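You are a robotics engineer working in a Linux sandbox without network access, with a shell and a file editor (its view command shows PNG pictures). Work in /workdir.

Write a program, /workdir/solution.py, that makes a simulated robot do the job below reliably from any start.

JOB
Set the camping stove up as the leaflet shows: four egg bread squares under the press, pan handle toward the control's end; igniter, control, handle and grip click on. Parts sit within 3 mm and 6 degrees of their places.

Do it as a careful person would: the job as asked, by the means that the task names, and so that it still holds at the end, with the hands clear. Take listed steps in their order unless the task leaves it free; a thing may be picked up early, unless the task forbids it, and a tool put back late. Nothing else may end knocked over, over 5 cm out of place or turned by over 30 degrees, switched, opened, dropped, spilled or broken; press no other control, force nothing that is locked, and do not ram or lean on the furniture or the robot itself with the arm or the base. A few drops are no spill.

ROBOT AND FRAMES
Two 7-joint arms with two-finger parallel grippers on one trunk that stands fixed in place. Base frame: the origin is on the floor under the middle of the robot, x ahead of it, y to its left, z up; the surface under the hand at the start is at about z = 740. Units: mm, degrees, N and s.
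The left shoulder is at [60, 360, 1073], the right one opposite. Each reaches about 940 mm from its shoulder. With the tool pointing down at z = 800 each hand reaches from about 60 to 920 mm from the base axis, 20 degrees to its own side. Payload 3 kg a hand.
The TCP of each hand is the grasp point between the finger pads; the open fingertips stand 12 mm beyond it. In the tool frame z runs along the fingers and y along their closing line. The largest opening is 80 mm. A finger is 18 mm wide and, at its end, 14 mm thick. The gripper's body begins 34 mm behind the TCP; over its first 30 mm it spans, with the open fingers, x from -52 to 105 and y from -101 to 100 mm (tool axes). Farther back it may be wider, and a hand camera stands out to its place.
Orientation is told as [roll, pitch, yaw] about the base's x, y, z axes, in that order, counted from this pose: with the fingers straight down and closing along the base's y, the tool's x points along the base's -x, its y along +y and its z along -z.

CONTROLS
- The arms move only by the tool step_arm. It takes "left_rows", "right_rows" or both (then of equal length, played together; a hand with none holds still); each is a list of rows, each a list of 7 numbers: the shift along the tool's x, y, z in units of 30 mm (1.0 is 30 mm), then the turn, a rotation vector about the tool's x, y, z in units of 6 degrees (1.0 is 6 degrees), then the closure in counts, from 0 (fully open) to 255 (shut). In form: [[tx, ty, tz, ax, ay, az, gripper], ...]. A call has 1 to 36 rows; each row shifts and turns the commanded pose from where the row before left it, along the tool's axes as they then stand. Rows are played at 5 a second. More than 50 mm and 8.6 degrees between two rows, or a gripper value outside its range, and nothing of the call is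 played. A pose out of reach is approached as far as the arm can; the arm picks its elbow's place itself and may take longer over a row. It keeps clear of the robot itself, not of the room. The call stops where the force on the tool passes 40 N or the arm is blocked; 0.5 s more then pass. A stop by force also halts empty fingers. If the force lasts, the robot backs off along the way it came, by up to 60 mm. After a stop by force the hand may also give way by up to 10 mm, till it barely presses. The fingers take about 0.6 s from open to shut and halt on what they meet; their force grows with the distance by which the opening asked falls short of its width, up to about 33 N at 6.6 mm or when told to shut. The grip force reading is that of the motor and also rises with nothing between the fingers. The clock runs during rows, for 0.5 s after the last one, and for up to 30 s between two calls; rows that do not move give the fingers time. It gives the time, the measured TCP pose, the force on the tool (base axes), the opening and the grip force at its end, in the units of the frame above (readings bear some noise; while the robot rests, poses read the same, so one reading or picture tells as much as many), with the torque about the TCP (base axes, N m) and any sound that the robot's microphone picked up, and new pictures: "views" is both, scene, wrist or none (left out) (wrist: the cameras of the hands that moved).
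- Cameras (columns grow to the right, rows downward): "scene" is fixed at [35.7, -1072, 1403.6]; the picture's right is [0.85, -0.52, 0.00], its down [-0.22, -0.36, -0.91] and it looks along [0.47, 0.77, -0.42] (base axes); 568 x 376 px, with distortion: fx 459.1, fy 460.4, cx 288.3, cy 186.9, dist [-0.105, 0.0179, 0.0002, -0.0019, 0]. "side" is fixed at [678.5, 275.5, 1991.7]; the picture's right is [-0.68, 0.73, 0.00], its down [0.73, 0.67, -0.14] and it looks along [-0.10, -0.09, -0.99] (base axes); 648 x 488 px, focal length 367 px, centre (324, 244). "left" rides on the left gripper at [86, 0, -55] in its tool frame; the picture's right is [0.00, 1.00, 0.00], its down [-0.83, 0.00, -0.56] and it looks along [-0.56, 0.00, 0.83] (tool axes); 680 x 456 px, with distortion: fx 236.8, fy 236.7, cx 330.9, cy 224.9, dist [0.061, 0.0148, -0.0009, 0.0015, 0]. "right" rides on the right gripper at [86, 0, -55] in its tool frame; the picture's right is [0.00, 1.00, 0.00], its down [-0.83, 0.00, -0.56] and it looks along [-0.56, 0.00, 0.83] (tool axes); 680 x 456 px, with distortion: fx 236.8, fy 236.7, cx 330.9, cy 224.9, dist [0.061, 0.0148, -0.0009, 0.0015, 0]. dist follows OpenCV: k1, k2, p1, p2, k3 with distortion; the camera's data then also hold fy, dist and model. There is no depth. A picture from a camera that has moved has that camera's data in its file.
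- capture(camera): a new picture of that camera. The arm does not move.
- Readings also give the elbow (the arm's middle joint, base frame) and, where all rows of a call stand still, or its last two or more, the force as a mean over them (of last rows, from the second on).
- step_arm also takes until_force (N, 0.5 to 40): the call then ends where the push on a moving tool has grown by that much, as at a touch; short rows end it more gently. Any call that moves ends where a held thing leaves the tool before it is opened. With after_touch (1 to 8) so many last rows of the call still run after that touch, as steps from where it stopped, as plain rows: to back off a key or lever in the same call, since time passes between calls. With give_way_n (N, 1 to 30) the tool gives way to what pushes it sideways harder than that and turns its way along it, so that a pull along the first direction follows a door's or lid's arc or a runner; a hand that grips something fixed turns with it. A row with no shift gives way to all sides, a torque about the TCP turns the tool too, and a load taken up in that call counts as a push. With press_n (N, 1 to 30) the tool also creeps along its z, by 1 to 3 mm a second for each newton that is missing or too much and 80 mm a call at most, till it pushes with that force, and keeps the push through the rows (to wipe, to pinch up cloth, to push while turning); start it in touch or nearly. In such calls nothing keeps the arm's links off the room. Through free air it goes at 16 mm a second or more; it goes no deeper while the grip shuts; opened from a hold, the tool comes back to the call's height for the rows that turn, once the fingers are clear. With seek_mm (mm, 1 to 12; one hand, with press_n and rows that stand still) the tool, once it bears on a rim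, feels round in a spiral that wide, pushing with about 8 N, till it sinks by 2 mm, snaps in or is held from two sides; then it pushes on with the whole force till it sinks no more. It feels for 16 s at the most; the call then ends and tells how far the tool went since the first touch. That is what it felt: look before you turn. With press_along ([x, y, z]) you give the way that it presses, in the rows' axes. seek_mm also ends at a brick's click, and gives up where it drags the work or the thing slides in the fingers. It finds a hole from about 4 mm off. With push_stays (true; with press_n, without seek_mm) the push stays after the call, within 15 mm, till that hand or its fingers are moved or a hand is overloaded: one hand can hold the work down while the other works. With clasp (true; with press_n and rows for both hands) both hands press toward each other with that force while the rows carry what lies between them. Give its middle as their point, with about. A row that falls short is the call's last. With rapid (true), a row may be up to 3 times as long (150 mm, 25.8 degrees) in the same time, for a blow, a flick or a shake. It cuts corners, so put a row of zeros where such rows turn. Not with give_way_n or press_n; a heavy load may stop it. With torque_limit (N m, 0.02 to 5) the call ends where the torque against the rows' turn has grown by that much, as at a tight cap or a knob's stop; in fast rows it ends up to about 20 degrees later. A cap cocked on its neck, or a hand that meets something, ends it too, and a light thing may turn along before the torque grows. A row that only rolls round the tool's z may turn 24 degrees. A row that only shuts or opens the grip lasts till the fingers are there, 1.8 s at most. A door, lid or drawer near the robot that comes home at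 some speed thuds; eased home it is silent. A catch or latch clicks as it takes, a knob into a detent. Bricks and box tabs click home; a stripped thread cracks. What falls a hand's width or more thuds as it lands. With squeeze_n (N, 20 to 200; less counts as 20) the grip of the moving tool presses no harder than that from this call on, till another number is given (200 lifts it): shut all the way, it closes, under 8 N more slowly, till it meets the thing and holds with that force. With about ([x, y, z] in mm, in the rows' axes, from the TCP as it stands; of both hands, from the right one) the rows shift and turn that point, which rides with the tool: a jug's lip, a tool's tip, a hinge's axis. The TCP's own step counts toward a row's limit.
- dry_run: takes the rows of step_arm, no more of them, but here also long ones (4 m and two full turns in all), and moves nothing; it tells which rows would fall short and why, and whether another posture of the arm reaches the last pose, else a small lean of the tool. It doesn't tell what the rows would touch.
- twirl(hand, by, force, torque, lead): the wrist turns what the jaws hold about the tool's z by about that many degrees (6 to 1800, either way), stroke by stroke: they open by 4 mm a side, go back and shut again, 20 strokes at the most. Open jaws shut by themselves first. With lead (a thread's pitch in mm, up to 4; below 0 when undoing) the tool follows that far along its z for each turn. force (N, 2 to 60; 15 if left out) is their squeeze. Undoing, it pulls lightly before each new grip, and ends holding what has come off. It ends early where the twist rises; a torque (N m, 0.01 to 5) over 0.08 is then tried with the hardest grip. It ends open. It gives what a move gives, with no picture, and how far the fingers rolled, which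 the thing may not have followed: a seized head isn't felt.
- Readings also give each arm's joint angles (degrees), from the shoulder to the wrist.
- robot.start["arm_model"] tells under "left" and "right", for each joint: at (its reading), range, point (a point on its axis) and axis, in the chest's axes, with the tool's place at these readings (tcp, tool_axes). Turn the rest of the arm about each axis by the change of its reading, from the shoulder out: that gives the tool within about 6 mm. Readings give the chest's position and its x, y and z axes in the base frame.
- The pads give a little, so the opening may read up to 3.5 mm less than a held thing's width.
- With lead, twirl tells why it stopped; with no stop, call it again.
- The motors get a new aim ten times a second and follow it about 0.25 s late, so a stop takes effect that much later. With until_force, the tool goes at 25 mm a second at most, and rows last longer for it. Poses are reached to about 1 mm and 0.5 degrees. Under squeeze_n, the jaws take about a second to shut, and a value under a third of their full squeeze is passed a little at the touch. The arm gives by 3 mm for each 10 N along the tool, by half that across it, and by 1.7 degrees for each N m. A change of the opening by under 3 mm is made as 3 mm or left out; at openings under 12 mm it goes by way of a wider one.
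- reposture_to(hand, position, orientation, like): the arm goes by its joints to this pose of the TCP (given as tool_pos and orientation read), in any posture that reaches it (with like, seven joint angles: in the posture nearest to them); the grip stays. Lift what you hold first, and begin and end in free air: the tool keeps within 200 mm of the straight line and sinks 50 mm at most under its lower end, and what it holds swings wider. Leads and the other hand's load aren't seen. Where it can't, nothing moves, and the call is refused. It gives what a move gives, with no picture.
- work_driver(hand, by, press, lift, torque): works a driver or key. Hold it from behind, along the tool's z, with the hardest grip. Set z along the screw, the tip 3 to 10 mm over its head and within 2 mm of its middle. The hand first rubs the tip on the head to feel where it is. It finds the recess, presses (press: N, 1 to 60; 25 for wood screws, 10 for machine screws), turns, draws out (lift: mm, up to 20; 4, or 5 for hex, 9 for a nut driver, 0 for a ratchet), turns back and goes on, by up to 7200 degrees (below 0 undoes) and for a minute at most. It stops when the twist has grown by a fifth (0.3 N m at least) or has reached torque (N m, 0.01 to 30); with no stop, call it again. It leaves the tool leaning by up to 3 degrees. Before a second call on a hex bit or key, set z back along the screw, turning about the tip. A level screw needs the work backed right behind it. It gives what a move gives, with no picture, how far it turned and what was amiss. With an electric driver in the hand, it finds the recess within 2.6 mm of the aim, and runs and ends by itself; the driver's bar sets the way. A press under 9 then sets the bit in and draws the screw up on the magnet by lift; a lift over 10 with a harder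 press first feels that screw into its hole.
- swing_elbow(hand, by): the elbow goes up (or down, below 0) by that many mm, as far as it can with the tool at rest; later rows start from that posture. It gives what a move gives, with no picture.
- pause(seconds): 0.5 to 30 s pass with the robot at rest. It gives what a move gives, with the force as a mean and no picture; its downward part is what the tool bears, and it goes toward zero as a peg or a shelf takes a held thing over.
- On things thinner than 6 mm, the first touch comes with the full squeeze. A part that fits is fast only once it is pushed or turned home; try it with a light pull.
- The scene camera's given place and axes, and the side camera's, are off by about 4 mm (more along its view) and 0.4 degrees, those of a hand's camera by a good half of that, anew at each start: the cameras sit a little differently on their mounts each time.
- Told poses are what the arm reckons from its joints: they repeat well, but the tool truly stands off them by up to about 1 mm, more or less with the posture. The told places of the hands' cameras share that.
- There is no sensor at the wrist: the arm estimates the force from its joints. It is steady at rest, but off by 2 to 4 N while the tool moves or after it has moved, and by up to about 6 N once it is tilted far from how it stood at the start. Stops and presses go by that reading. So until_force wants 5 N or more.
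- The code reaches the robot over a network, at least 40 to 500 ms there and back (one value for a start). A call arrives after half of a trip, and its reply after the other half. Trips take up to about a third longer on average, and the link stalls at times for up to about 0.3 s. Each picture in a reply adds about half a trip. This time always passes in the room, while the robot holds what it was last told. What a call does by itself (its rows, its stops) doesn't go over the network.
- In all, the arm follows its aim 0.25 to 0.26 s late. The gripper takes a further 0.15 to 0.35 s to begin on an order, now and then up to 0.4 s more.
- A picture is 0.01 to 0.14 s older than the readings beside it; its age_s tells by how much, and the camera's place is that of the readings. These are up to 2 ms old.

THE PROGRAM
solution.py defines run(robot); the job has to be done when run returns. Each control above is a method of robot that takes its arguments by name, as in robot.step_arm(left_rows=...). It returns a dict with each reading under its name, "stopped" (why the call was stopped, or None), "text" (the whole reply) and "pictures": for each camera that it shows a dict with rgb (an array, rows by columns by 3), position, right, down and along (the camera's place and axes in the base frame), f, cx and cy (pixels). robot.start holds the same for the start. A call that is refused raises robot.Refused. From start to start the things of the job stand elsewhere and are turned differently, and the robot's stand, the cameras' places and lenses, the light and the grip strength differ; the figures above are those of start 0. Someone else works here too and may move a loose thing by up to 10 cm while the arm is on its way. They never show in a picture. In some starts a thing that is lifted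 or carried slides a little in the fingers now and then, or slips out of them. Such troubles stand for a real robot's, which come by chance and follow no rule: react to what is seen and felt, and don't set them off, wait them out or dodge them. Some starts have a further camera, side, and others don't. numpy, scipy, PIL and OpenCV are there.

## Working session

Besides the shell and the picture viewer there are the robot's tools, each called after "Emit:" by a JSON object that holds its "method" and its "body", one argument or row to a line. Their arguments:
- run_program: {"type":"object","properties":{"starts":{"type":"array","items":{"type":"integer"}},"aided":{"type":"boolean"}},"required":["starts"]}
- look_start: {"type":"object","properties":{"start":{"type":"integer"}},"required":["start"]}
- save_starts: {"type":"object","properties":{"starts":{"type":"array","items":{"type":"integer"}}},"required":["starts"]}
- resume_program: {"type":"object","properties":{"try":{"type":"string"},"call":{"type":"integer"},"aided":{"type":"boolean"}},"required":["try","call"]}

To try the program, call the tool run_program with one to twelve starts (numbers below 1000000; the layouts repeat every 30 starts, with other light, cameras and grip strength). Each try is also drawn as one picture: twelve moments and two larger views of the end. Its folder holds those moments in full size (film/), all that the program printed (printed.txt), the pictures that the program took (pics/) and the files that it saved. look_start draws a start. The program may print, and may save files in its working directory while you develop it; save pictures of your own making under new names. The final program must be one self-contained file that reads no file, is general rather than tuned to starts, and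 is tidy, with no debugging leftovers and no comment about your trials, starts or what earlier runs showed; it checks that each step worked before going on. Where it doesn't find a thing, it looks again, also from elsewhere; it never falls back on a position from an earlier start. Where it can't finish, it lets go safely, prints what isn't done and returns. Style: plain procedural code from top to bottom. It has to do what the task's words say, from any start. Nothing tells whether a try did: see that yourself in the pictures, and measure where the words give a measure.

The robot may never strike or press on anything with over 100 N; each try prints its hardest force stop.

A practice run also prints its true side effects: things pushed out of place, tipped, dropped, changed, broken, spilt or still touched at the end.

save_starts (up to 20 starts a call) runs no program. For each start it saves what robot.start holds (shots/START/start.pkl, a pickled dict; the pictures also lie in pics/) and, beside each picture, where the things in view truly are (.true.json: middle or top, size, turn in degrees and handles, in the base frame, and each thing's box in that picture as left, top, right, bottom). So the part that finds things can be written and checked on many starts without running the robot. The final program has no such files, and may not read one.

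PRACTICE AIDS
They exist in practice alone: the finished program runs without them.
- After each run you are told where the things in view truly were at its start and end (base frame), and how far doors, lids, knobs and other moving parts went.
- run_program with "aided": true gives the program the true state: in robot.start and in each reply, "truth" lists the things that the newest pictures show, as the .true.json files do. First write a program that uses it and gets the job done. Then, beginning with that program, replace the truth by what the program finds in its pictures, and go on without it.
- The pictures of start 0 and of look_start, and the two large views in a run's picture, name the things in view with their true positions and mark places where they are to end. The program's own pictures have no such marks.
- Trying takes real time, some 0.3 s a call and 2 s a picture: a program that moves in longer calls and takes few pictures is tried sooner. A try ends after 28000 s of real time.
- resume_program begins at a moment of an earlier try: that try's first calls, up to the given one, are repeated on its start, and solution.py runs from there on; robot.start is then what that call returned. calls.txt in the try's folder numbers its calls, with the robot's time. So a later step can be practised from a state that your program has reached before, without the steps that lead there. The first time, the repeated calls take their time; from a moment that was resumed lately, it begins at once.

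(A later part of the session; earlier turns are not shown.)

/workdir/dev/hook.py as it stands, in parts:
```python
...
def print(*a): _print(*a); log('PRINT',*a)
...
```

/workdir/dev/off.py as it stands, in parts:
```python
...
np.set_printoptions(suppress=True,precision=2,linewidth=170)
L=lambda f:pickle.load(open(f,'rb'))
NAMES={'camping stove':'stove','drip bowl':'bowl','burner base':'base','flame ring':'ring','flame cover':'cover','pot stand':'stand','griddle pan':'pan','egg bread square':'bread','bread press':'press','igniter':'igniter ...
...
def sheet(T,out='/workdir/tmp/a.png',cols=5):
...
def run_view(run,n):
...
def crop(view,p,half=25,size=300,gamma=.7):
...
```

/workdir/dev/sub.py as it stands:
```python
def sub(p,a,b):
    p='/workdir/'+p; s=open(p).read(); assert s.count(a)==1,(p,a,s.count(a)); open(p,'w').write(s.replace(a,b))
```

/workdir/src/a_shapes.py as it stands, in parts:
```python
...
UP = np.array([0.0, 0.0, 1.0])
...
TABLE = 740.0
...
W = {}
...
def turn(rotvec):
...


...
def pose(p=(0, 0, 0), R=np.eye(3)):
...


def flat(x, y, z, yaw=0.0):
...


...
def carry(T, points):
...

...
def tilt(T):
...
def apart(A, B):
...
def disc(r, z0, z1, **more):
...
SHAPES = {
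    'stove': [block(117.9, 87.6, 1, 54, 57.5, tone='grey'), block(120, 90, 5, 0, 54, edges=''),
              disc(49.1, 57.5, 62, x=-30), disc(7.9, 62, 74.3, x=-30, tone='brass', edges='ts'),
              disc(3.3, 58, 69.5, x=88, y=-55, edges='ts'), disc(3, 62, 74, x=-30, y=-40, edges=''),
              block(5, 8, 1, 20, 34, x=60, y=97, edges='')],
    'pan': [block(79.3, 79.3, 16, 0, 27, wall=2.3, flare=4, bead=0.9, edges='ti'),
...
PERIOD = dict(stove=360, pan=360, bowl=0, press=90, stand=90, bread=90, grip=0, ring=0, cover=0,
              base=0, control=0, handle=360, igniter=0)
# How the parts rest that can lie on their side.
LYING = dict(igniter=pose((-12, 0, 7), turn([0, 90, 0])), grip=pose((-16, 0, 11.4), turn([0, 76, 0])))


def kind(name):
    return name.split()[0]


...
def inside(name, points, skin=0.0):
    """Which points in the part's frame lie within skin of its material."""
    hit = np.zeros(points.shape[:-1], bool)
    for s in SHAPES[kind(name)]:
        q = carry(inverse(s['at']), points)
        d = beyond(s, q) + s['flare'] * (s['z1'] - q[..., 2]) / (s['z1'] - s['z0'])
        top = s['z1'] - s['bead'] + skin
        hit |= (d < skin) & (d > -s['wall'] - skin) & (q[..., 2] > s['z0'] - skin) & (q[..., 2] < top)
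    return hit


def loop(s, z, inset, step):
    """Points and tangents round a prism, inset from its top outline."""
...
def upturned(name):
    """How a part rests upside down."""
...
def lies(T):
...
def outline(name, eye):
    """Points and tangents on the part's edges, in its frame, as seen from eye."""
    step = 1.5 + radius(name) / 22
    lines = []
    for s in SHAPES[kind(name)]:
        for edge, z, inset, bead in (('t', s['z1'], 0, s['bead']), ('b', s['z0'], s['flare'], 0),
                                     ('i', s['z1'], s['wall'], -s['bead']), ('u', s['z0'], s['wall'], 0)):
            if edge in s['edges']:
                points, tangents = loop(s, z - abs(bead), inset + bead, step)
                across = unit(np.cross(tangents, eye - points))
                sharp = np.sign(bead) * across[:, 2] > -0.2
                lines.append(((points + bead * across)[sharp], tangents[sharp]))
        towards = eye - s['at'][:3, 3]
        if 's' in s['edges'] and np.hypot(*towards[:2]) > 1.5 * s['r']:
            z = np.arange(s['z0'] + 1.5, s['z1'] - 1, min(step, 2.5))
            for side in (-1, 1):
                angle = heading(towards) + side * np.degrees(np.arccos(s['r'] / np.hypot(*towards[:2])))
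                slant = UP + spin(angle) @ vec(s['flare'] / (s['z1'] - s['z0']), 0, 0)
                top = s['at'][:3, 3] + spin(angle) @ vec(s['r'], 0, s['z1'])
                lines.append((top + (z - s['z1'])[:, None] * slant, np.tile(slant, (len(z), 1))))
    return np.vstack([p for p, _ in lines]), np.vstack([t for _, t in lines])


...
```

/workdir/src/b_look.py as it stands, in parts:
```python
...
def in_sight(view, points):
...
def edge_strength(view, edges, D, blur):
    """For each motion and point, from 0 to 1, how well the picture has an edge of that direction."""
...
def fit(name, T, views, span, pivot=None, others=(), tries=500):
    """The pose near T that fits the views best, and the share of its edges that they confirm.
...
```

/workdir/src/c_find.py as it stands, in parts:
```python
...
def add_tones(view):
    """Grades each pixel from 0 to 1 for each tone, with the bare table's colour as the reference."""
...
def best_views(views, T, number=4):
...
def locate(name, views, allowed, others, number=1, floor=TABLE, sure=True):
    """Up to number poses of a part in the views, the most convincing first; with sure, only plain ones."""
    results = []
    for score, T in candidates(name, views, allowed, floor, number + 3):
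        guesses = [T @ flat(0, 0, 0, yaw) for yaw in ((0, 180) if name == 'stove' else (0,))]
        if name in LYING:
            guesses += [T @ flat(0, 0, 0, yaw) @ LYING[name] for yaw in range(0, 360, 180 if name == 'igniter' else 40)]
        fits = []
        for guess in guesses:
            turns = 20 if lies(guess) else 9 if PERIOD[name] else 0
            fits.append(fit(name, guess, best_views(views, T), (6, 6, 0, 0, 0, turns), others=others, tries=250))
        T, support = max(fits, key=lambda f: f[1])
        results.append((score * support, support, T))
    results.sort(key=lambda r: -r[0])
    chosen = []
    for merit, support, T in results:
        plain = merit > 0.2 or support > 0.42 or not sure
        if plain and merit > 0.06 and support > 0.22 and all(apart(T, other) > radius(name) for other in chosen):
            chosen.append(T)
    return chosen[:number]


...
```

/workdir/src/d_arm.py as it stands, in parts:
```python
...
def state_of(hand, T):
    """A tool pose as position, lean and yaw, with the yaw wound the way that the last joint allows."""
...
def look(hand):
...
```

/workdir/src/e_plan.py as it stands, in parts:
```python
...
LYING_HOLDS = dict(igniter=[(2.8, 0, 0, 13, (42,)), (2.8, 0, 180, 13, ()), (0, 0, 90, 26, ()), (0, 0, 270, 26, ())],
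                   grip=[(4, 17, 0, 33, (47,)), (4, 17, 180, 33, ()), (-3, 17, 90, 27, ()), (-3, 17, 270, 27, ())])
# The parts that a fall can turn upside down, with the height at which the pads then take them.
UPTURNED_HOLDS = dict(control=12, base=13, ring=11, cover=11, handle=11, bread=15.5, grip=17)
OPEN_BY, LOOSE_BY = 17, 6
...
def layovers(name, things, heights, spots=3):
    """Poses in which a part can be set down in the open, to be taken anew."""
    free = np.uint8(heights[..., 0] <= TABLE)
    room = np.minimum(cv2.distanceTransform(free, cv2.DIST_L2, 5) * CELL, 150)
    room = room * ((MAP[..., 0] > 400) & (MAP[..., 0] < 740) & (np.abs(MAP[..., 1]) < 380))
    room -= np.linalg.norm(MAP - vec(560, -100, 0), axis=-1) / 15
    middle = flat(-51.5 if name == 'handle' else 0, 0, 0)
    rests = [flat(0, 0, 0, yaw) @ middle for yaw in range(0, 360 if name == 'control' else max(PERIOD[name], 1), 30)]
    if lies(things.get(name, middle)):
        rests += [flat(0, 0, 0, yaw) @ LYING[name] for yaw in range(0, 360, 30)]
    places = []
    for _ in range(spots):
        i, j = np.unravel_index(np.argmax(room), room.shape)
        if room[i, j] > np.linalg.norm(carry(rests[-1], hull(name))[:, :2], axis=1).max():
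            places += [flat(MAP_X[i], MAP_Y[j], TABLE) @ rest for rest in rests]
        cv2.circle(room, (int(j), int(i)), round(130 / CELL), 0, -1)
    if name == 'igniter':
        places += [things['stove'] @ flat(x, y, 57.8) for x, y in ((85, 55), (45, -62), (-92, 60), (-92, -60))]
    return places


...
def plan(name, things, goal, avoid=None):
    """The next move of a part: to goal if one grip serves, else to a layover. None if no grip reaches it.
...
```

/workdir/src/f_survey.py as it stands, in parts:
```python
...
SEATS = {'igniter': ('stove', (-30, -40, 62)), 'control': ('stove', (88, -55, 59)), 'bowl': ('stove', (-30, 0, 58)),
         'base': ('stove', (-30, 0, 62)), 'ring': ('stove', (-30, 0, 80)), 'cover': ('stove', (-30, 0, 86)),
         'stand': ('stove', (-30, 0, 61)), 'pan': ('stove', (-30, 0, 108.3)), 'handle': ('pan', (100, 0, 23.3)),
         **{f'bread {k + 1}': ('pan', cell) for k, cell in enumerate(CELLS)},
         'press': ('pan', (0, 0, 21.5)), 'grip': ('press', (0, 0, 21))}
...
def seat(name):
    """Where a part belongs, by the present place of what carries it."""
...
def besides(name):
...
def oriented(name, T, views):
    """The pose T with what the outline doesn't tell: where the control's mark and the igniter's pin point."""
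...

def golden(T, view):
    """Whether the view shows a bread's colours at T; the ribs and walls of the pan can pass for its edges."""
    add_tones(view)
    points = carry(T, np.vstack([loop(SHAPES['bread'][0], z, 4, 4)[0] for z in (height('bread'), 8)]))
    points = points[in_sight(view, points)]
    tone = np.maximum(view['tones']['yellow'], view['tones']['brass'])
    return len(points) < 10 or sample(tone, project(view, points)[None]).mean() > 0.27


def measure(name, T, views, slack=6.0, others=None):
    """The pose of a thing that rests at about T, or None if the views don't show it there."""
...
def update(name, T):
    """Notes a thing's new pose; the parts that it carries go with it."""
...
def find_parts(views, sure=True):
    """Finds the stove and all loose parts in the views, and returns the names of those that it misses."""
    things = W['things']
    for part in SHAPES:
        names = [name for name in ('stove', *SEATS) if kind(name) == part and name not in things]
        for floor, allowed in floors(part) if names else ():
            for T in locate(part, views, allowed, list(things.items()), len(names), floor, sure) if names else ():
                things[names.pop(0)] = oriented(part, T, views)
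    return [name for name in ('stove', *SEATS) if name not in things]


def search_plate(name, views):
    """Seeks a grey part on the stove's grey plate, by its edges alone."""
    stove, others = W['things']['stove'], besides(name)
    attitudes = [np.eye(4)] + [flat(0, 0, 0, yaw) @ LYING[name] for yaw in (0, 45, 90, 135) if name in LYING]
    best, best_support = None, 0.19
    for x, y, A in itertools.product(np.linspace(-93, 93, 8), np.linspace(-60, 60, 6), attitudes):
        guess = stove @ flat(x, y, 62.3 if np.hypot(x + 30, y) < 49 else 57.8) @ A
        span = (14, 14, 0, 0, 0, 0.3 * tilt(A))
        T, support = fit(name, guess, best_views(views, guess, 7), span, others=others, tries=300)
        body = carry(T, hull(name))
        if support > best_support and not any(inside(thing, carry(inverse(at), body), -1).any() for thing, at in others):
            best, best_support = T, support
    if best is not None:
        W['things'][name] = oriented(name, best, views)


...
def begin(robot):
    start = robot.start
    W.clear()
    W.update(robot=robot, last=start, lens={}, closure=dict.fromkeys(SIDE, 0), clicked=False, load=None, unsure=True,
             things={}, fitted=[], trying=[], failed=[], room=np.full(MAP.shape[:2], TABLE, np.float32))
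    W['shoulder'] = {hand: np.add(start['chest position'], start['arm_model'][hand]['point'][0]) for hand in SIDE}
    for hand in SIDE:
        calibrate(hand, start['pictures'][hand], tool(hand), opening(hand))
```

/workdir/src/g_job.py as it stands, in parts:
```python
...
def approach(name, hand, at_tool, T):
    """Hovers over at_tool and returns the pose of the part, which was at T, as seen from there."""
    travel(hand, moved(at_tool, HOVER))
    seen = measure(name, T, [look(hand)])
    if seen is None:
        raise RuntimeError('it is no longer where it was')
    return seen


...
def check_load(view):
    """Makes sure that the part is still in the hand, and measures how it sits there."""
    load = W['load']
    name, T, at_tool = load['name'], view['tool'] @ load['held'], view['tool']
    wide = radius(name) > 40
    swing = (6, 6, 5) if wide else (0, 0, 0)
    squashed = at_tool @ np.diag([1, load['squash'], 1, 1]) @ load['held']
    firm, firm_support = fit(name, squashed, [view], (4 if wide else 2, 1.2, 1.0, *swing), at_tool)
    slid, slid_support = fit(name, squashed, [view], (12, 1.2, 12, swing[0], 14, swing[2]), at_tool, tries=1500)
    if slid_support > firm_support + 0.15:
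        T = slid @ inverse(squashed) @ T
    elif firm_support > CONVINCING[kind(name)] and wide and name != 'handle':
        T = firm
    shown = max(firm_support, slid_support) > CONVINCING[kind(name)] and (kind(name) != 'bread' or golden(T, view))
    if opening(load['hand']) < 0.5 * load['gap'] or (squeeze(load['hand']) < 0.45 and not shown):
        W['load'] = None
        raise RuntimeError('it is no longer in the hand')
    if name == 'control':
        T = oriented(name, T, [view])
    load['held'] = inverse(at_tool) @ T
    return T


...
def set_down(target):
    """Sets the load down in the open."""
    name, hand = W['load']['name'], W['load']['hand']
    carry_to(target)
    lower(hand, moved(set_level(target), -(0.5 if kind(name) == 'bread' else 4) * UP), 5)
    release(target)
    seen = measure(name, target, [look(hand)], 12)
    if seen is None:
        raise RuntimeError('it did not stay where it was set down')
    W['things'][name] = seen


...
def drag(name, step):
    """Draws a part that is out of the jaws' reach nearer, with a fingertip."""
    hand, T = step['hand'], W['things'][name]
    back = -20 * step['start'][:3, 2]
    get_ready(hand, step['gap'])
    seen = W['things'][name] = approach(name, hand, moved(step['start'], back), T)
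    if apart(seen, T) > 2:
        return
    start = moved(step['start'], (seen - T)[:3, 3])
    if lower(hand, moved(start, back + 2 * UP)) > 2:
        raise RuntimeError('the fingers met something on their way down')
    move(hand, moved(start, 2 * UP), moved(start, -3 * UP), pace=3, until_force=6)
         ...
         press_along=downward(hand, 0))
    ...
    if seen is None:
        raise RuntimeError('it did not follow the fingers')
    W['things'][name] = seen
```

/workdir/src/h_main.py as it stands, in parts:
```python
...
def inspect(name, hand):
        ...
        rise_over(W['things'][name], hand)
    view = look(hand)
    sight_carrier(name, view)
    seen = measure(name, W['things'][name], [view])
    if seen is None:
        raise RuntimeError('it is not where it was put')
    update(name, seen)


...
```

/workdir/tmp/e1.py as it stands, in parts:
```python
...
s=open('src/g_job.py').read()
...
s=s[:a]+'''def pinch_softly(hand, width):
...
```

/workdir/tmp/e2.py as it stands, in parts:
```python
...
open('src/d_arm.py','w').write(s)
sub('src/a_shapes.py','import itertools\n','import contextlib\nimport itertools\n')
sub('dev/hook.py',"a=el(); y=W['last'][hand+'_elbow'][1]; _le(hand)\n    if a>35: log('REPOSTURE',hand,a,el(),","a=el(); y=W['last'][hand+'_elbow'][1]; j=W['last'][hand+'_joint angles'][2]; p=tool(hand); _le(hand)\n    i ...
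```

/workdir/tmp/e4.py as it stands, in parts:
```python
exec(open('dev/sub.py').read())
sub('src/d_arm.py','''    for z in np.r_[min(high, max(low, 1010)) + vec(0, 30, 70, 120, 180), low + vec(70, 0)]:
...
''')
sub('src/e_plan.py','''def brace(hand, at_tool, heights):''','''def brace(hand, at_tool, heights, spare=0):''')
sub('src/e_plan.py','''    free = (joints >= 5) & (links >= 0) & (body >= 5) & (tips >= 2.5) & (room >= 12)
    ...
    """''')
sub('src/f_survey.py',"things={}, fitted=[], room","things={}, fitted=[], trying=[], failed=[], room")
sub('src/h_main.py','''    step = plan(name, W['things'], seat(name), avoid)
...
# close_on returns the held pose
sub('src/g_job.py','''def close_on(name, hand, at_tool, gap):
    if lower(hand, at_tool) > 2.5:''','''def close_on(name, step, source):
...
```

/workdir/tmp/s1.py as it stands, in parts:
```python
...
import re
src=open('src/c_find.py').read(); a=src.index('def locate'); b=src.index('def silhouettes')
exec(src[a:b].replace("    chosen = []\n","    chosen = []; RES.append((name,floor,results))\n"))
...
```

View /workdir/tmp/a.png

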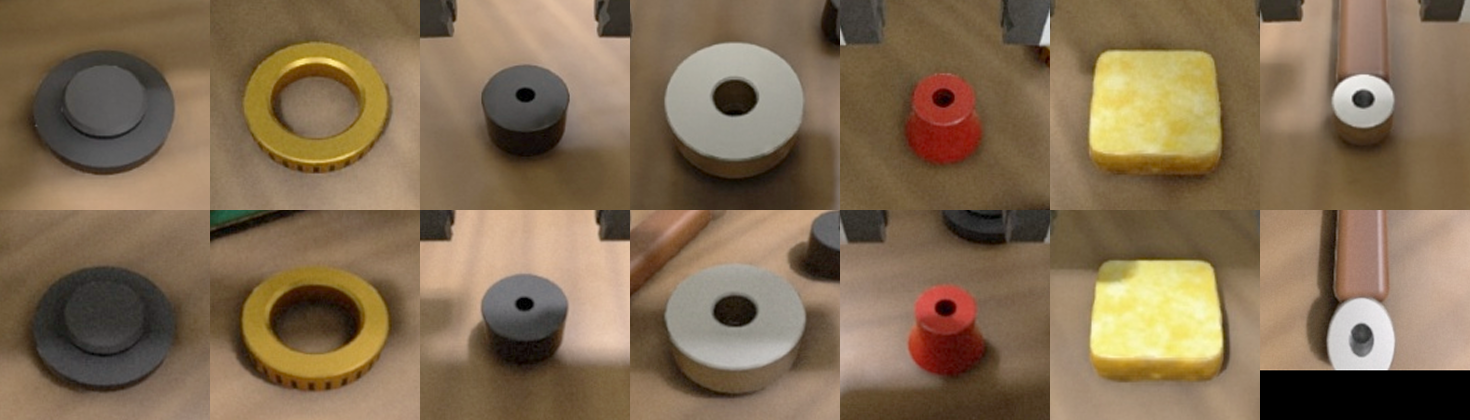

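```bash
cd /workdir && cp -r src keep/src038; cat > tmp/f1.py <<'EOF'
exec(open('/workdir/dev/off.py').read())
S=[]
for st in (6,12):
    for n,name in ((12,'ring'),(15,'ring'),(32,'handle'),(20,'base')):
        v=run_view(f'038_{st}',n); T=v['things'][name]; S.append(crop(v,T[:3,3]+(5 if tilt(T)<90 else -5)*UP,33,330))
sheet(S,cols=4)
EOF
python3 tmp/f1.py
```

```text
(no output)
```

View /workdir/tmp/a.png

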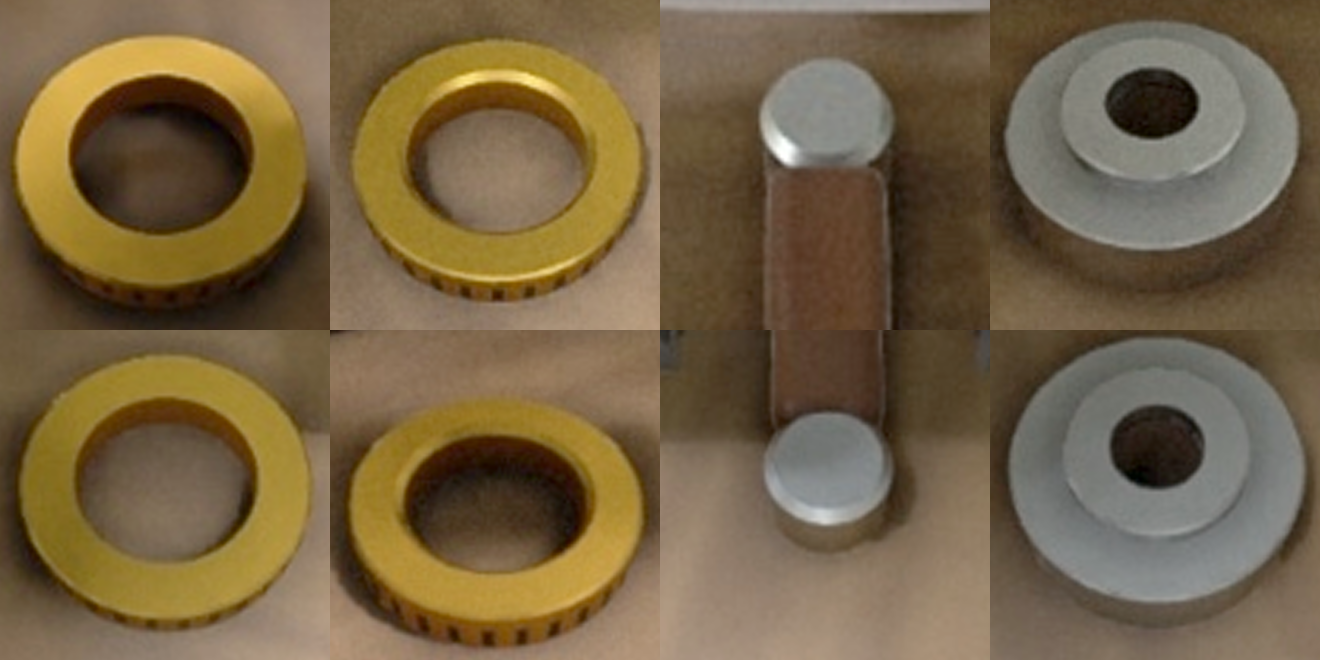

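```bash
cd /workdir && cat > tmp/e.py <<'EOF'
exec(open('dev/sub.py').read())
sub('src/a_shapes.py','''    for s in SHAPES[kind(name)]:
        for edge, z, inset, bead in''','''    for s in SHAPES[kind(name)]:
        shown = s['edges'] + 'b' * bool(eye[2] < -40) + 'u' * bool(eye[2] < -40 and np.isfinite(s['wall']))
        for edge, z, inset, bead in''')
sub('src/a_shapes.py',"            if edge in s['edges']:","            if edge in shown:")
EOF
cp src/a_shapes.py tmp/a_shapes.bak; python3 tmp/e.py
cat > tmp/f2.py <<'EOF'
exec(open('/workdir/dev/off.py').read())
TELL=dict(control=[(3.2,0)],handle=[(3.6,0)],grip=[(3.4,0)],cover=[(16,0)],ring=[(18.8,0)],base=[(16.4,23.2)])
def tell(name,T,views):
    r,z=TELL[name][0]; P,t=loop(disc(r,0,0),z,0,1.0); P=carry(T,P); t=t@T[:3,:3].T; out=[]
    for v in views:
        ok=in_sight(v,P)
        if ok.sum()>5: out.append(edge_strength(v,(P[ok],t[ok]),np.eye(4)[None],1.0 if 0 else 0.5)[0])
    return np.concatenate(out).mean() if out else -1
for st in (6,12):
    w=L(sorted(glob.glob(f'runs/038_start{st}/w*.pkl'))[-1]); w0=L(sorted(glob.glob(f'runs/038_start{st}/w*.pkl'))[0])
    O=[run_view(f'038_{st}',n) for n in range(36,43)]; O0=[run_view(f'038_{st}',n) for n in range(1,8)]
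    for name,n in dict(cover=11,ring=15,control=19,base=23,grip=27,handle=35).items():
        line=f'{st} {name:8}'
        a=run_view(f'038_{st}',n-3); b=run_view(f'038_{st}',n)
        for tag,V,T in (('up',[a],a['things'][name]),('dn',[b],b['things'][name]@upturned(name)),('UP',best_views(O0,w0['things'][name]),w0['things'][name]),('DN',best_views(O,w['things'][name]),w['things'][name]@upturned(name))):
            span=(7,7,0,0,0,5*bool(PERIOD[name]))
            T1,s1=fit(name,T,V,span); T2,s2=fit(name,T@upturned(name),V,span)
            line+=f' | {tag} {s1:.2f} {s2:.2f} t{tell(name,T1 if name=="base" else T2,V):.2f}'
        print(line)
EOF
python3 tmp/f2.py
```

```text
6 cover    | up 0.41 0.27 t0.03 | dn 0.52 0.53 t0.35 | UP 0.42 0.25 t0.02 | DN 0.51 0.48 t0.37
6 ring     | up 0.74 0.62 t0.53 | dn 0.58 0.58 t0.37 | UP 0.63 0.57 t0.60 | DN 0.64 0.58 t0.60
6 control  | up 0.42 0.46 t0.03 | dn 0.54 0.62 t0.68 | UP 0.49 0.56 t0.01 | DN 0.52 0.59 t0.47
6 base     | up 0.71 0.39 t0.52 | dn 0.37 0.63 t0.00 | UP 0.59 0.54 t0.33 | DN 0.42 0.58 t0.01
6 grip     | up 0.46 0.24 t0.00 | dn 0.18 0.43 t0.58 | UP 0.49 0.21 t0.05 | DN 0.22 0.46 t0.56
6 handle   | up 0.58 0.57 t0.01 | dn 0.54 0.51 t0.68 | UP 0.44 0.43 t0.04 | DN 0.49 0.47 t0.37
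12 cover    | up 0.47 0.35 t0.01 | dn 0.51 0.44 t0.13 | UP 0.56 0.35 t0.03 | DN 0.47 0.48 t0.37
12 ring     | up 0.66 0.60 t0.51 | dn 0.63 0.53 t0.45 | UP 0.69 0.59 t0.57 | DN 0.65 0.61 t0.63
12 control  | up 0.28 0.25 t0.01 | dn 0.46 0.49 t0.74 | UP 0.39 0.45 t0.01 | DN 0.49 0.48 t0.54
12 base     | up 0.72 0.47 t0.49 | dn 0.35 0.57 t0.05 | UP 0.67 0.62 t0.35 | DN 0.42 0.62 t0.00
12 grip     | up 0.51 0.22 t0.02 | dn 0.14 0.38 t0.60 | UP 0.43 0.29 t0.01 | DN 0.15 0.42 t0.61
12 handle   | up 0.53 0.53 t0.03 | dn 0.59 0.57 t0.30 | UP 0.50 0.49 t0.00 | DN 0.53 0.47 t0.49
```

```bash
cd /workdir && cat > tmp/f3.py <<'EOF'
exec(open('/workdir/dev/off.py').read())
def circ(r,z,T,views):
    P,t=loop(disc(r,0,0),z,0,1.0); P=carry(T,P); t=t@T[:3,:3].T; out=[]
    for v in views:
        ok=in_sight(v,P)
        if ok.sum()>5: out.append(edge_strength(v,(P[ok],t[ok]),np.eye(4)[None],0.5)[0])
    return np.concatenate(out).mean() if out else -1
keep=SHAPES['ring']
def test(tag,T,V):
    SHAPES['ring']=[disc(28,0,11.2,wall=10.7,edges='ts')]; T,s=fit('ring',T,V,(5,5,0,0,0,0)); SHAPES['ring']=keep
    print(tag,f'{s:.2f}',' '.join(f'{circ(17.3,z,T,V):.2f}' for z in (8.2,9.2,9.7,10.2,11.2,12.2)),'|',' '.join(f'{circ(r,11.2,T,V):.2f}' for r in (18.3,18.8,19.3,19.8)))
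for st in (6,12):
    w=L(sorted(glob.glob(f'runs/038_start{st}/w*.pkl'))[-1]); w0=L(sorted(glob.glob(f'runs/038_start{st}/w*.pkl'))[0])
    O=[run_view(f'038_{st}',n) for n in range(36,43)]; O0=[run_view(f'038_{st}',n) for n in range(1,8)]
    a=run_view(f'038_{st}',12); b=run_view(f'038_{st}',15); name='ring'
    for tag,V,T in (('up',[a],a['things'][name]),('dn',[b],b['things'][name]@upturned(name)),('UP',best_views(O0,w0['things'][name]),w0['things'][name]),('DN',best_views(O,w['things'][name]),w['things'][name]@upturned(name))): test(tag,T,V)
for d in sorted(glob.glob('runs/03[457]*')):
    for f in sorted(glob.glob(d+'/v*.pkl')):
        v=L(f)
        if 'ring' in v['things'] and not v['load'] and v['things']['ring'][2,3]<745 and np.linalg.norm(v['things']['ring'][:3,3]-v['tool'][:3,3])<80:
            v=run_view(d[5:].replace('_start','_'),int(f[-7:-4])); test('up',v['things']['ring'],[v])
EOF
python3 tmp/f3.py
```

```text
up 0.69 0.51 0.67 0.74 0.78 0.81 0.79 | 0.71 0.54 0.34 0.16
dn 0.59 0.46 0.59 0.61 0.61 0.55 0.39 | 0.38 0.38 0.45 0.40
UP 0.61 0.50 0.55 0.58 0.61 0.64 0.64 | 0.64 0.60 0.51 0.41
DN 0.64 0.64 0.66 0.66 0.65 0.61 0.55 | 0.62 0.60 0.58 0.55
up 0.63 0.43 0.51 0.57 0.62 0.69 0.69 | 0.65 0.51 0.34 0.16
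dn 0.65 0.62 0.69 0.68 0.63 0.48 0.26 | 0.42 0.46 0.49 0.39
UP 0.67 0.59 0.65 0.68 0.70 0.70 0.67 | 0.66 0.58 0.46 0.34
DN 0.67 0.58 0.61 0.62 0.61 0.57 0.49 | 0.61 0.63 0.63 0.62
up 0.68 0.46 0.59 0.67 0.72 0.78 0.79 | 0.66 0.54 0.40 0.23
up 0.66 0.22 0.32 0.40 0.49 0.64 0.63 | 0.53 0.37 0.17 0.07
up 0.71 0.44 0.56 0.65 0.72 0.80 0.81 | 0.71 0.60 0.45 0.27
up 0.63 0.35 0.48 0.56 0.63 0.72 0.73 | 0.56 0.41 0.25 0.12
up 0.54 0.20 0.29 0.33 0.39 0.53 0.54 | 0.47 0.35 0.20 0.09
up 0.58 0.39 0.44 0.49 0.55 0.64 0.66 | 0.63 0.50 0.31 0.16
up 0.64 0.38 0.51 0.56 0.60 0.64 0.63 | 0.57 0.42 0.24 0.13
up 0.57 0.20 0.28 0.34 0.41 0.53 0.51 | 0.49 0.36 0.21 0.09
up 0.73 0.37 0.51 0.60 0.69 0.78 0.77 | 0.61 0.47 0.32 0.17
up 0.69 0.43 0.62 0.71 0.76 0.80 0.77 | 0.66 0.48 0.29 0.14
up 0.67 0.33 0.45 0.53 0.61 0.69 0.69 | 0.58 0.48 0.34 0.19
```

```bash
cd /workdir && cat > tmp/e.py <<'EOF'
exec(open('dev/sub.py').read())
sub('src/a_shapes.py',"        shown = s['edges'] + 'b' * bool(eye[2] < -40) + 'u' * bool(eye[2] < -40 and np.isfinite(s['wall']))\n",
"        underside = '' if eye[2] > -0.5 * np.linalg.norm(eye) else 'bu' if np.isfinite(s['wall']) else 'b'\n")
sub('src/a_shapes.py',"if edge in shown:","if edge in s['edges'] + underside:")
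sub('src/a_shapes.py',"grip=pose((-16, 0, 11.4), turn([0, 76, 0])))","grip=pose((-16, 0, 11.4), turn([0, 76, 0])),\n             control=pose((-10, 0, 17), turn([0, 90, 0])))")
sub('src/a_shapes.py','''

def kind(name):''','''
# For the parts that a fall can turn over: circles (radius, height) at which an edge speaks for that (1)
# or against it (-1), and the least evidence that counts.
TELLTALES = dict(control=([(3.2, 0, 1)], 0.25), base=([], 0.05), ring=([(17.3, 2, 1), (17.3, -1, -1)], -0.03),
                 cover=([(16, 0, 1)], -0.02), handle=([(3.6, 0, 1)], 0.16), grip=([(3.4, 0, 1)], 0.2))


def kind(name):''')
sub('src/c_find.py','''        if name in LYING:
            guesses += [T @ flat(0, 0, 0, yaw) @ LYING[name] for yaw in range(0, 360, 180 if name == 'igniter' else 40)]
''','''        if name in LYING and name in W['fallen']:
            guesses += [T @ flat(0, 0, 0, yaw) @ LYING[name] for yaw in range(0, 360, 180 if name == 'igniter' else 40)]
        if name in TELLTALES and name in W['fallen']:
            guesses.append(T @ upturned(name))
''')
sub('src/f_survey.py','''def golden(''','''def way_up(name, T, views):
    """The pose of a part that rests at T, turned over if it has fallen and the views show its underside."""
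    if name not in TELLTALES or name not in W['fallen'] or lies(T):
        return T
    views, (circles, least) = best_views(views, T), TELLTALES[name]
    T = T @ upturned(name) if tilt(T) > 90 else T
    (T, upright), (turned, evidence) = (fit(name, guess, views, (6, 6, 0, 0, 0, 0), others=besides(name))
                                        for guess in (T, T @ upturned(name)))
    for r, z, sign in circles:
        points, tangents = loop(disc(r, 0, 0), z, 0, 1)
        edges = carry(turned, points), tangents @ turned[:3, :3].T
        strength = [edge_strength(view, edges, np.eye(4)[None], 0.5)[0, in_sight(view, edges[0])] for view in views]
        evidence += sign * np.hstack(strength).sum() / max(len(np.hstack(strength)), 1)
    return turned if evidence - upright > least else oriented(name, T, views)


def golden(''')
sub('src/f_survey.py',"things[names.pop(0)] = oriented(part, T, views)","things[names.pop(0)] = way_up(part, oriented(part, T, views), views)")
sub('src/f_survey.py',"        W['things'][name] = oriented(name, best, views)","        W['things'][name] = way_up(name, oriented(name, best, views), views)")
sub('src/f_survey.py',"things={}, fitted=[], trying=[], failed=[],","things={}, fitted=[], fallen={'igniter'}, trying=[], failed=[],\n            ")
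sub('src/g_job.py','''    seen = measure(name, T, [look(hand)])
    if seen is None:
        raise RuntimeError('it is no longer where it was')
    return seen
''','''    view = look(hand)
    seen = measure(name, T, [view])
    if seen is None:
        raise RuntimeError('it is no longer where it was')
    return way_up(name, seen, [view])
''')
sub('src/g_job.py','''        W['load'] = None
        raise RuntimeError('it is no longer in the hand')''','''        W['load'] = None
        W['fallen'].add(name)
        raise RuntimeError('it is no longer in the hand')''')
sub('src/g_job.py','''        raise RuntimeError('it did not stay where it was set down')''','''        W['fallen'].add(name)
        raise RuntimeError('it did not stay where it was set down')''')
sub('src/g_job.py','''        raise RuntimeError('it did not follow the fingers')''','''        W['fallen'].add(name)
        raise RuntimeError('it did not follow the fingers')''')
sub('src/e_plan.py','''                   grip=[(4, 17, 0''','''                   control=[(0, 19, 0, 33, (47,)), (0, 19, 180, 33, ()), (0, 19, 90, 20, ()), (0, 19, 270, 20, ())],
                   grip=[(4, 17, 0''')
sub('src/e_plan.py',"    if name == 'igniter':\n        places +=","    if name in ('igniter', 'control'):\n        places +=")
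sub('src/e_plan.py',"handle=11, bread=15.5, grip=17)","handle=11, grip=17)")
sub('src/e_plan.py',"# The parts that a fall can turn upside down, with the height at which the pads then take them.","# The height at which the pads take a part that is upside down.")
EOF
python3 tmp/e.py; sed -i "s/^L=lambda f/W['fallen']={'igniter'}; W['failed']=[]\nL=lambda f/" dev/off.py
cat > tmp/f4.py <<'EOF'
exec(open('/workdir/dev/off.py').read())
W['fallen']=set(SEATS)
for st in (6,12):
  for k,rng in ((0,range(1,8)),(-1,range(36,43))):
    w=L(sorted(glob.glob(f'runs/038_start{st}/w*.pkl'))[k]); W.update(w); V=[run_view(f'038_{st}',n) for n in rng]
    for v in V: add_tones(v)
    W['things']={}; W['fitted']=[]; m=find_parts(V); print(st,k,'missing',m,[(n,round(tilt(T)),round(apart(T,w['things'][n]))) for n,T in W['things'].items() if n in TELLTALES])
  for name,n in dict(cover=11,ring=15,control=19,base=23,grip=27,handle=35).items():
    for v in (run_view(f'038_{st}',n-3),run_view(f'038_{st}',n)):
        W['things']=v['things']; T=measure(name,v['things'][name],[v],12); print(name,round(tilt(way_up(name,T,[v]))),end='; ')
  print()
w=L(sorted(glob.glob('runs/037_start16/w*.pkl'))[0]); W.update(w); W['things']['control']=flat(560,-200,TABLE,30)@LYING['control']; del W['things']['igniter']; del W['things']['base']
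for _ in range(4):
    r=plan('control',W['things'],seat('control')); print(r and (r['hand'],r['final'],r['cost'],state_of(r['hand'],r['source']@r['take']),state_of(r['hand'],r['target']@r['hold']),tilt(r['target'])))
    if not r or r['final']: break
    W['things']['control']=r['target']
EOF
python3 tmp/f4.py
```

```text
6 0 missing [] [('grip', 0, 0), ('ring', 0, 0), ('base', 0, 0), ('cover', 0, 0), ('control', 0, 0), ('handle', 0, 0)]
6 -1 missing [] [('grip', 180, 2), ('ring', 180, 0), ('base', 180, 1), ('cover', 180, 1), ('control', 180, 1), ('handle', 180, 1)]
cover 0; cover 180; ring 0; ring 180; control 0; control 180; base 0; base 180; grip 0; grip 180; handle 0; handle 180; 
12 0 missing [] [('grip', 0, 0), ('ring', 0, 0), ('base', 0, 0), ('cover', 0, 0), ('control', 0, 0), ('handle', 0, 0)]
12 -1 missing [] [('grip', 180, 1), ('ring', 180, 3), ('base', 180, 1), ('cover', 180, 3), ('control', 180, 2), ('handle', 0, 6)]
cover 0; cover 180; ring 0; ring 180; control 0; control 180; base 0; base 180; grip 0; grip 180; handle 0; handle 180; 
None
```

```bash
cd /workdir && ls && wc -l src/*.py && cat dev/hook.py
```

```text
dev
keep
pics
runs
shots
show_truth.py
solution.py
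src
start0
tmp
  230 src/a_shapes.py
  209 src/b_look.py
  218 src/c_find.py
  278 src/d_arm.py
  266 src/e_plan.py
  211 src/f_survey.py
  202 src/g_job.py
  303 src/h_main.py
 1917 total
# ---- dev logging
import sys,pickle,time,traceback
np.set_printoptions(suppress=True,precision=1,linewidth=200)
_LOG=open('log.txt','w',buffering=1); _N=[0]
_NAMES={'camping stove':'stove','drip bowl':'bowl','burner base':'base','flame ring':'ring','flame cover':'cover','pot stand':'stand','griddle pan':'pan','egg bread square':'bread','bread press':'press','igniter':'igniter','gas control':'control','griddle handle':'handle','press grip':'grip'}
_print=print
def print(*a): _print(*a); log('PRINT',*a)
def log(*a): _print(f"{W.get('last',{}).get('t',0):6.1f}",*a,file=_LOG)
def _true(name,T=None):
    tr=W['last'].get('truth') or []
    if isinstance(tr,dict): tr=tr['things']
    c=[t for t in tr if _NAMES.get(t['name'])==kind(name)]
    if not c: return ''
    if T is None: return str([(t['centre'],t['yaw'],t['tilt'],t['foot_top_z']) for t in c])
    m=carry(T,vec(*{'stove':(0,7,0),'pan':(16.5,0,0),'handle':(51.5,0,0),'igniter':(0,0,12)}.get(name,(0,0,0))))
    t=min(c,key=lambda t:np.linalg.norm(m[:2]-t['centre'][:2])); per=360 if name=='control' else PERIOD[kind(name)]
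    return f"| err {m[:2]-t['centre'][:2]} z {T[2,3]-t['foot_top_z'][0]:.1f} yaw {wrap(heading(T[:3,0])-t['yaw'],per) if per else 0:.1f} truetilt {t['tilt']}"
def _p(T): return f"{T[:3,3]} y{heading(T[:3,0]):.1f} t{tilt(T):.1f}"
def _wrap(name,after):
    f=globals()[name]
    def g(*a,**k):
        r=f(*a,**k); after(r,*a,**k); return r
    globals()[name]=g
_send=send
def send(hand,rows,**o):
    try: return _send(hand,rows,**o)
    finally:
        r=W['last']
        if o or r['stopped'] or r.get('heard') or len(rows)==1: log('   ',hand[0],len(rows),{k:v for k,v in o.items() if k!='press_along'} or '',r[hand+'_tool_pos'],'F',r[hand+'_force'],'gap',r[hand+'_finger_gap'],r[hand+'_grasp_force'],f"el{np.linalg.norm(r[hand+'_elbow']-posture(hand,tool(hand)[None])[2][0,-1]):.0f}",r.get('heard') or '',str(r['stopped'] or '')[:110])
def _look(v,hand):
    _N[0]+=1; v['n']=_N[0]; pickle.dump(dict({k:v[k] for k in('f','fy','cx','cy','dist','at','tool','hand')},jpg=cv2.imencode('.jpg',v['rgb'],[1,95])[1],gap=opening(hand),things=dict(W['things']),load=W['load'],truth=W['last'].get('truth')),open(f'v{_N[0]:03d}.pkl','wb'))
_wrap('look',_look)
def _fit(r,name,T,views,span,*a,**k):
    if not _SURV[0]: log('  fit',name,'v',[v.get('n') for v in views],f's={r[1]:.2f}','d',r[0][:3,3]-T[:3,3],Rotation.from_matrix(r[0][:3,:3]@T[:3,:3].T).as_rotvec(degrees=True),_true(name,r[0]))
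_wrap('fit',_fit)
_wrap('inspect',lambda r,name,hand: log('MISFIT',name,*np.round(np.hstack(misfit(name)),1)))
_cl=check_load
def check_load(view):
    ld=W['load']; before=ld['held'].copy(); log('  load',ld['name'],'prior',_true(ld['name'],view['tool']@before),'gap',opening(ld['hand'])); return _cl(view)
def _plan(r,name,things,*a,**k):
    if things is W['things']: log('PLAN',name,r and (r['hand'],'final' if r['final'] else 'layover',f"c{r['cost']:.1f}",'take',state_of(r['hand'],r['source']@r['take']),'put',state_of(r['hand'],r['target']@r['hold'])))
_wrap('plan',_plan)
_wrap('plan_drag',lambda r,name,things: log('DRAG',name,r and (r['hand'],state_of(r['hand'],r['start']),r['shift'])))
_le=lift_elbow
def lift_elbow(hand):
    el=lambda: round(np.linalg.norm(W['last'][hand+'_elbow']-posture(hand,tool(hand)[None])[2][0,-1])); a=el(); y=W['last'][hand+'_elbow'][1]; j=W['last'][hand+'_joint angles'][2]; p=tool(hand); _le(hand)
    if a>35 or j!=W['last'][hand+'_joint angles'][2]: log('REPOSTURE',hand,a,el(),'j3',j,W['last'][hand+'_joint angles'][2],'moved',round(np.linalg.norm((tool(hand)-p)[:3,3]),1),'y',y,tool(hand)[:3,3].round(),W['last']['stopped'] or '')
_wrap('oriented',lambda r,n,T,vs: n=='igniter' and tilt(T)>45 and log('   pin','same' if r is T else 'FLIPPED',[(round(float(pin_contrast(v,r)),2),round(float(pin_contrast(v,r@pose(24*UP,turn([180,0,0])))),2)) for v in best_views(vs,T)]))
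_S=[0]
def _survey(r):
    _S[0]+=1
    log('SURVEY missing',[n for n in SEATS if n not in W['things']],'; '.join(f'{n} {T[:2,3].round()}' for n,T in W['things'].items() if n not in W['fitted'][1:]))
    pickle.dump({k:W[k] for k in('room','walls','things','fitted','lens','shoulder')},open(f'w{_N[0]:03d}.pkl','wb'))
_wrap('survey',_survey)
_sv=survey
def survey():
    if _S[0]>=MAX_SURVEYS: raise SystemError('too many surveys')
    _SURV[0]=1
    try: _sv()
    finally: _SURV[0]=0
_SURV=[0]
MAX_SURVEYS=4
if 'run' in globals():
    _run=run
    def run(robot):
        t0=time.time()
        try: _run(robot)
        except SystemError: print('gave up (dev limit)')
        except Exception: log(traceback.format_exc()); raise
        finally: log('END real',round(time.time()-t0),'cpu',round(time.process_time()))
def _judge():
    if not W['last'].get('truth'): return
    seen={}
    for cam in('scene','side'):
        try: tr=W['robot'].capture(camera=cam)['truth']
        except Exception: continue
        for t in (tr['things'] if isinstance(tr,dict) else tr):
            if t['name'] in _NAMES: seen[t['name'],tuple(t['centre'])]=t
    P=[]
    for t in seen.values():
        n=_NAMES[t['name']]; P.append((n,flat(*(vec(*t['centre'])-spin(t['yaw'])@{'stove':(0,7,0),'pan':(16.5,0,0),'handle':(51.5,0,0)}.get(n,(0,0,0))),t['yaw']),t['tilt']))
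    S=next(T for n,T,_ in P if n=='stove'); Z=dict(bowl=805,base=813,ring=825,cover=833,stand=824,pan=864,bread=861,press=887,igniter=814,control=809,handle=878,grip=905); out=[]
    for n,T,ti in P:
        if n=='stove': continue
        m=inverse(S)@T; xy=m[:2,3]-dict(igniter=(-30,-40),control=(88,-55),handle=(70,0)).get(n,(-30,0))
        if n=='bread': xy=abs(xy)-37.6
        per=360 if n=='control' else PERIOD[n]; a=wrap(heading(m[:3,0]),per) if per else 0
        out.append(f"{n} {np.hypot(*xy):.1f}"+(f"/{a:.0f}" if per else '')+(f" dz{T[2,3]-Z[n]:.0f}" if abs(T[2,3]-Z[n])>1 else '')+(f" tilt{ti}" if ti>1 else ''))
    print('TRUE MISFIT',', '.join(out))
if 'run' in globals():
    _run2=run
    def run(robot):
        _run2(robot); _judge()
MAX_SURVEYS=9
```

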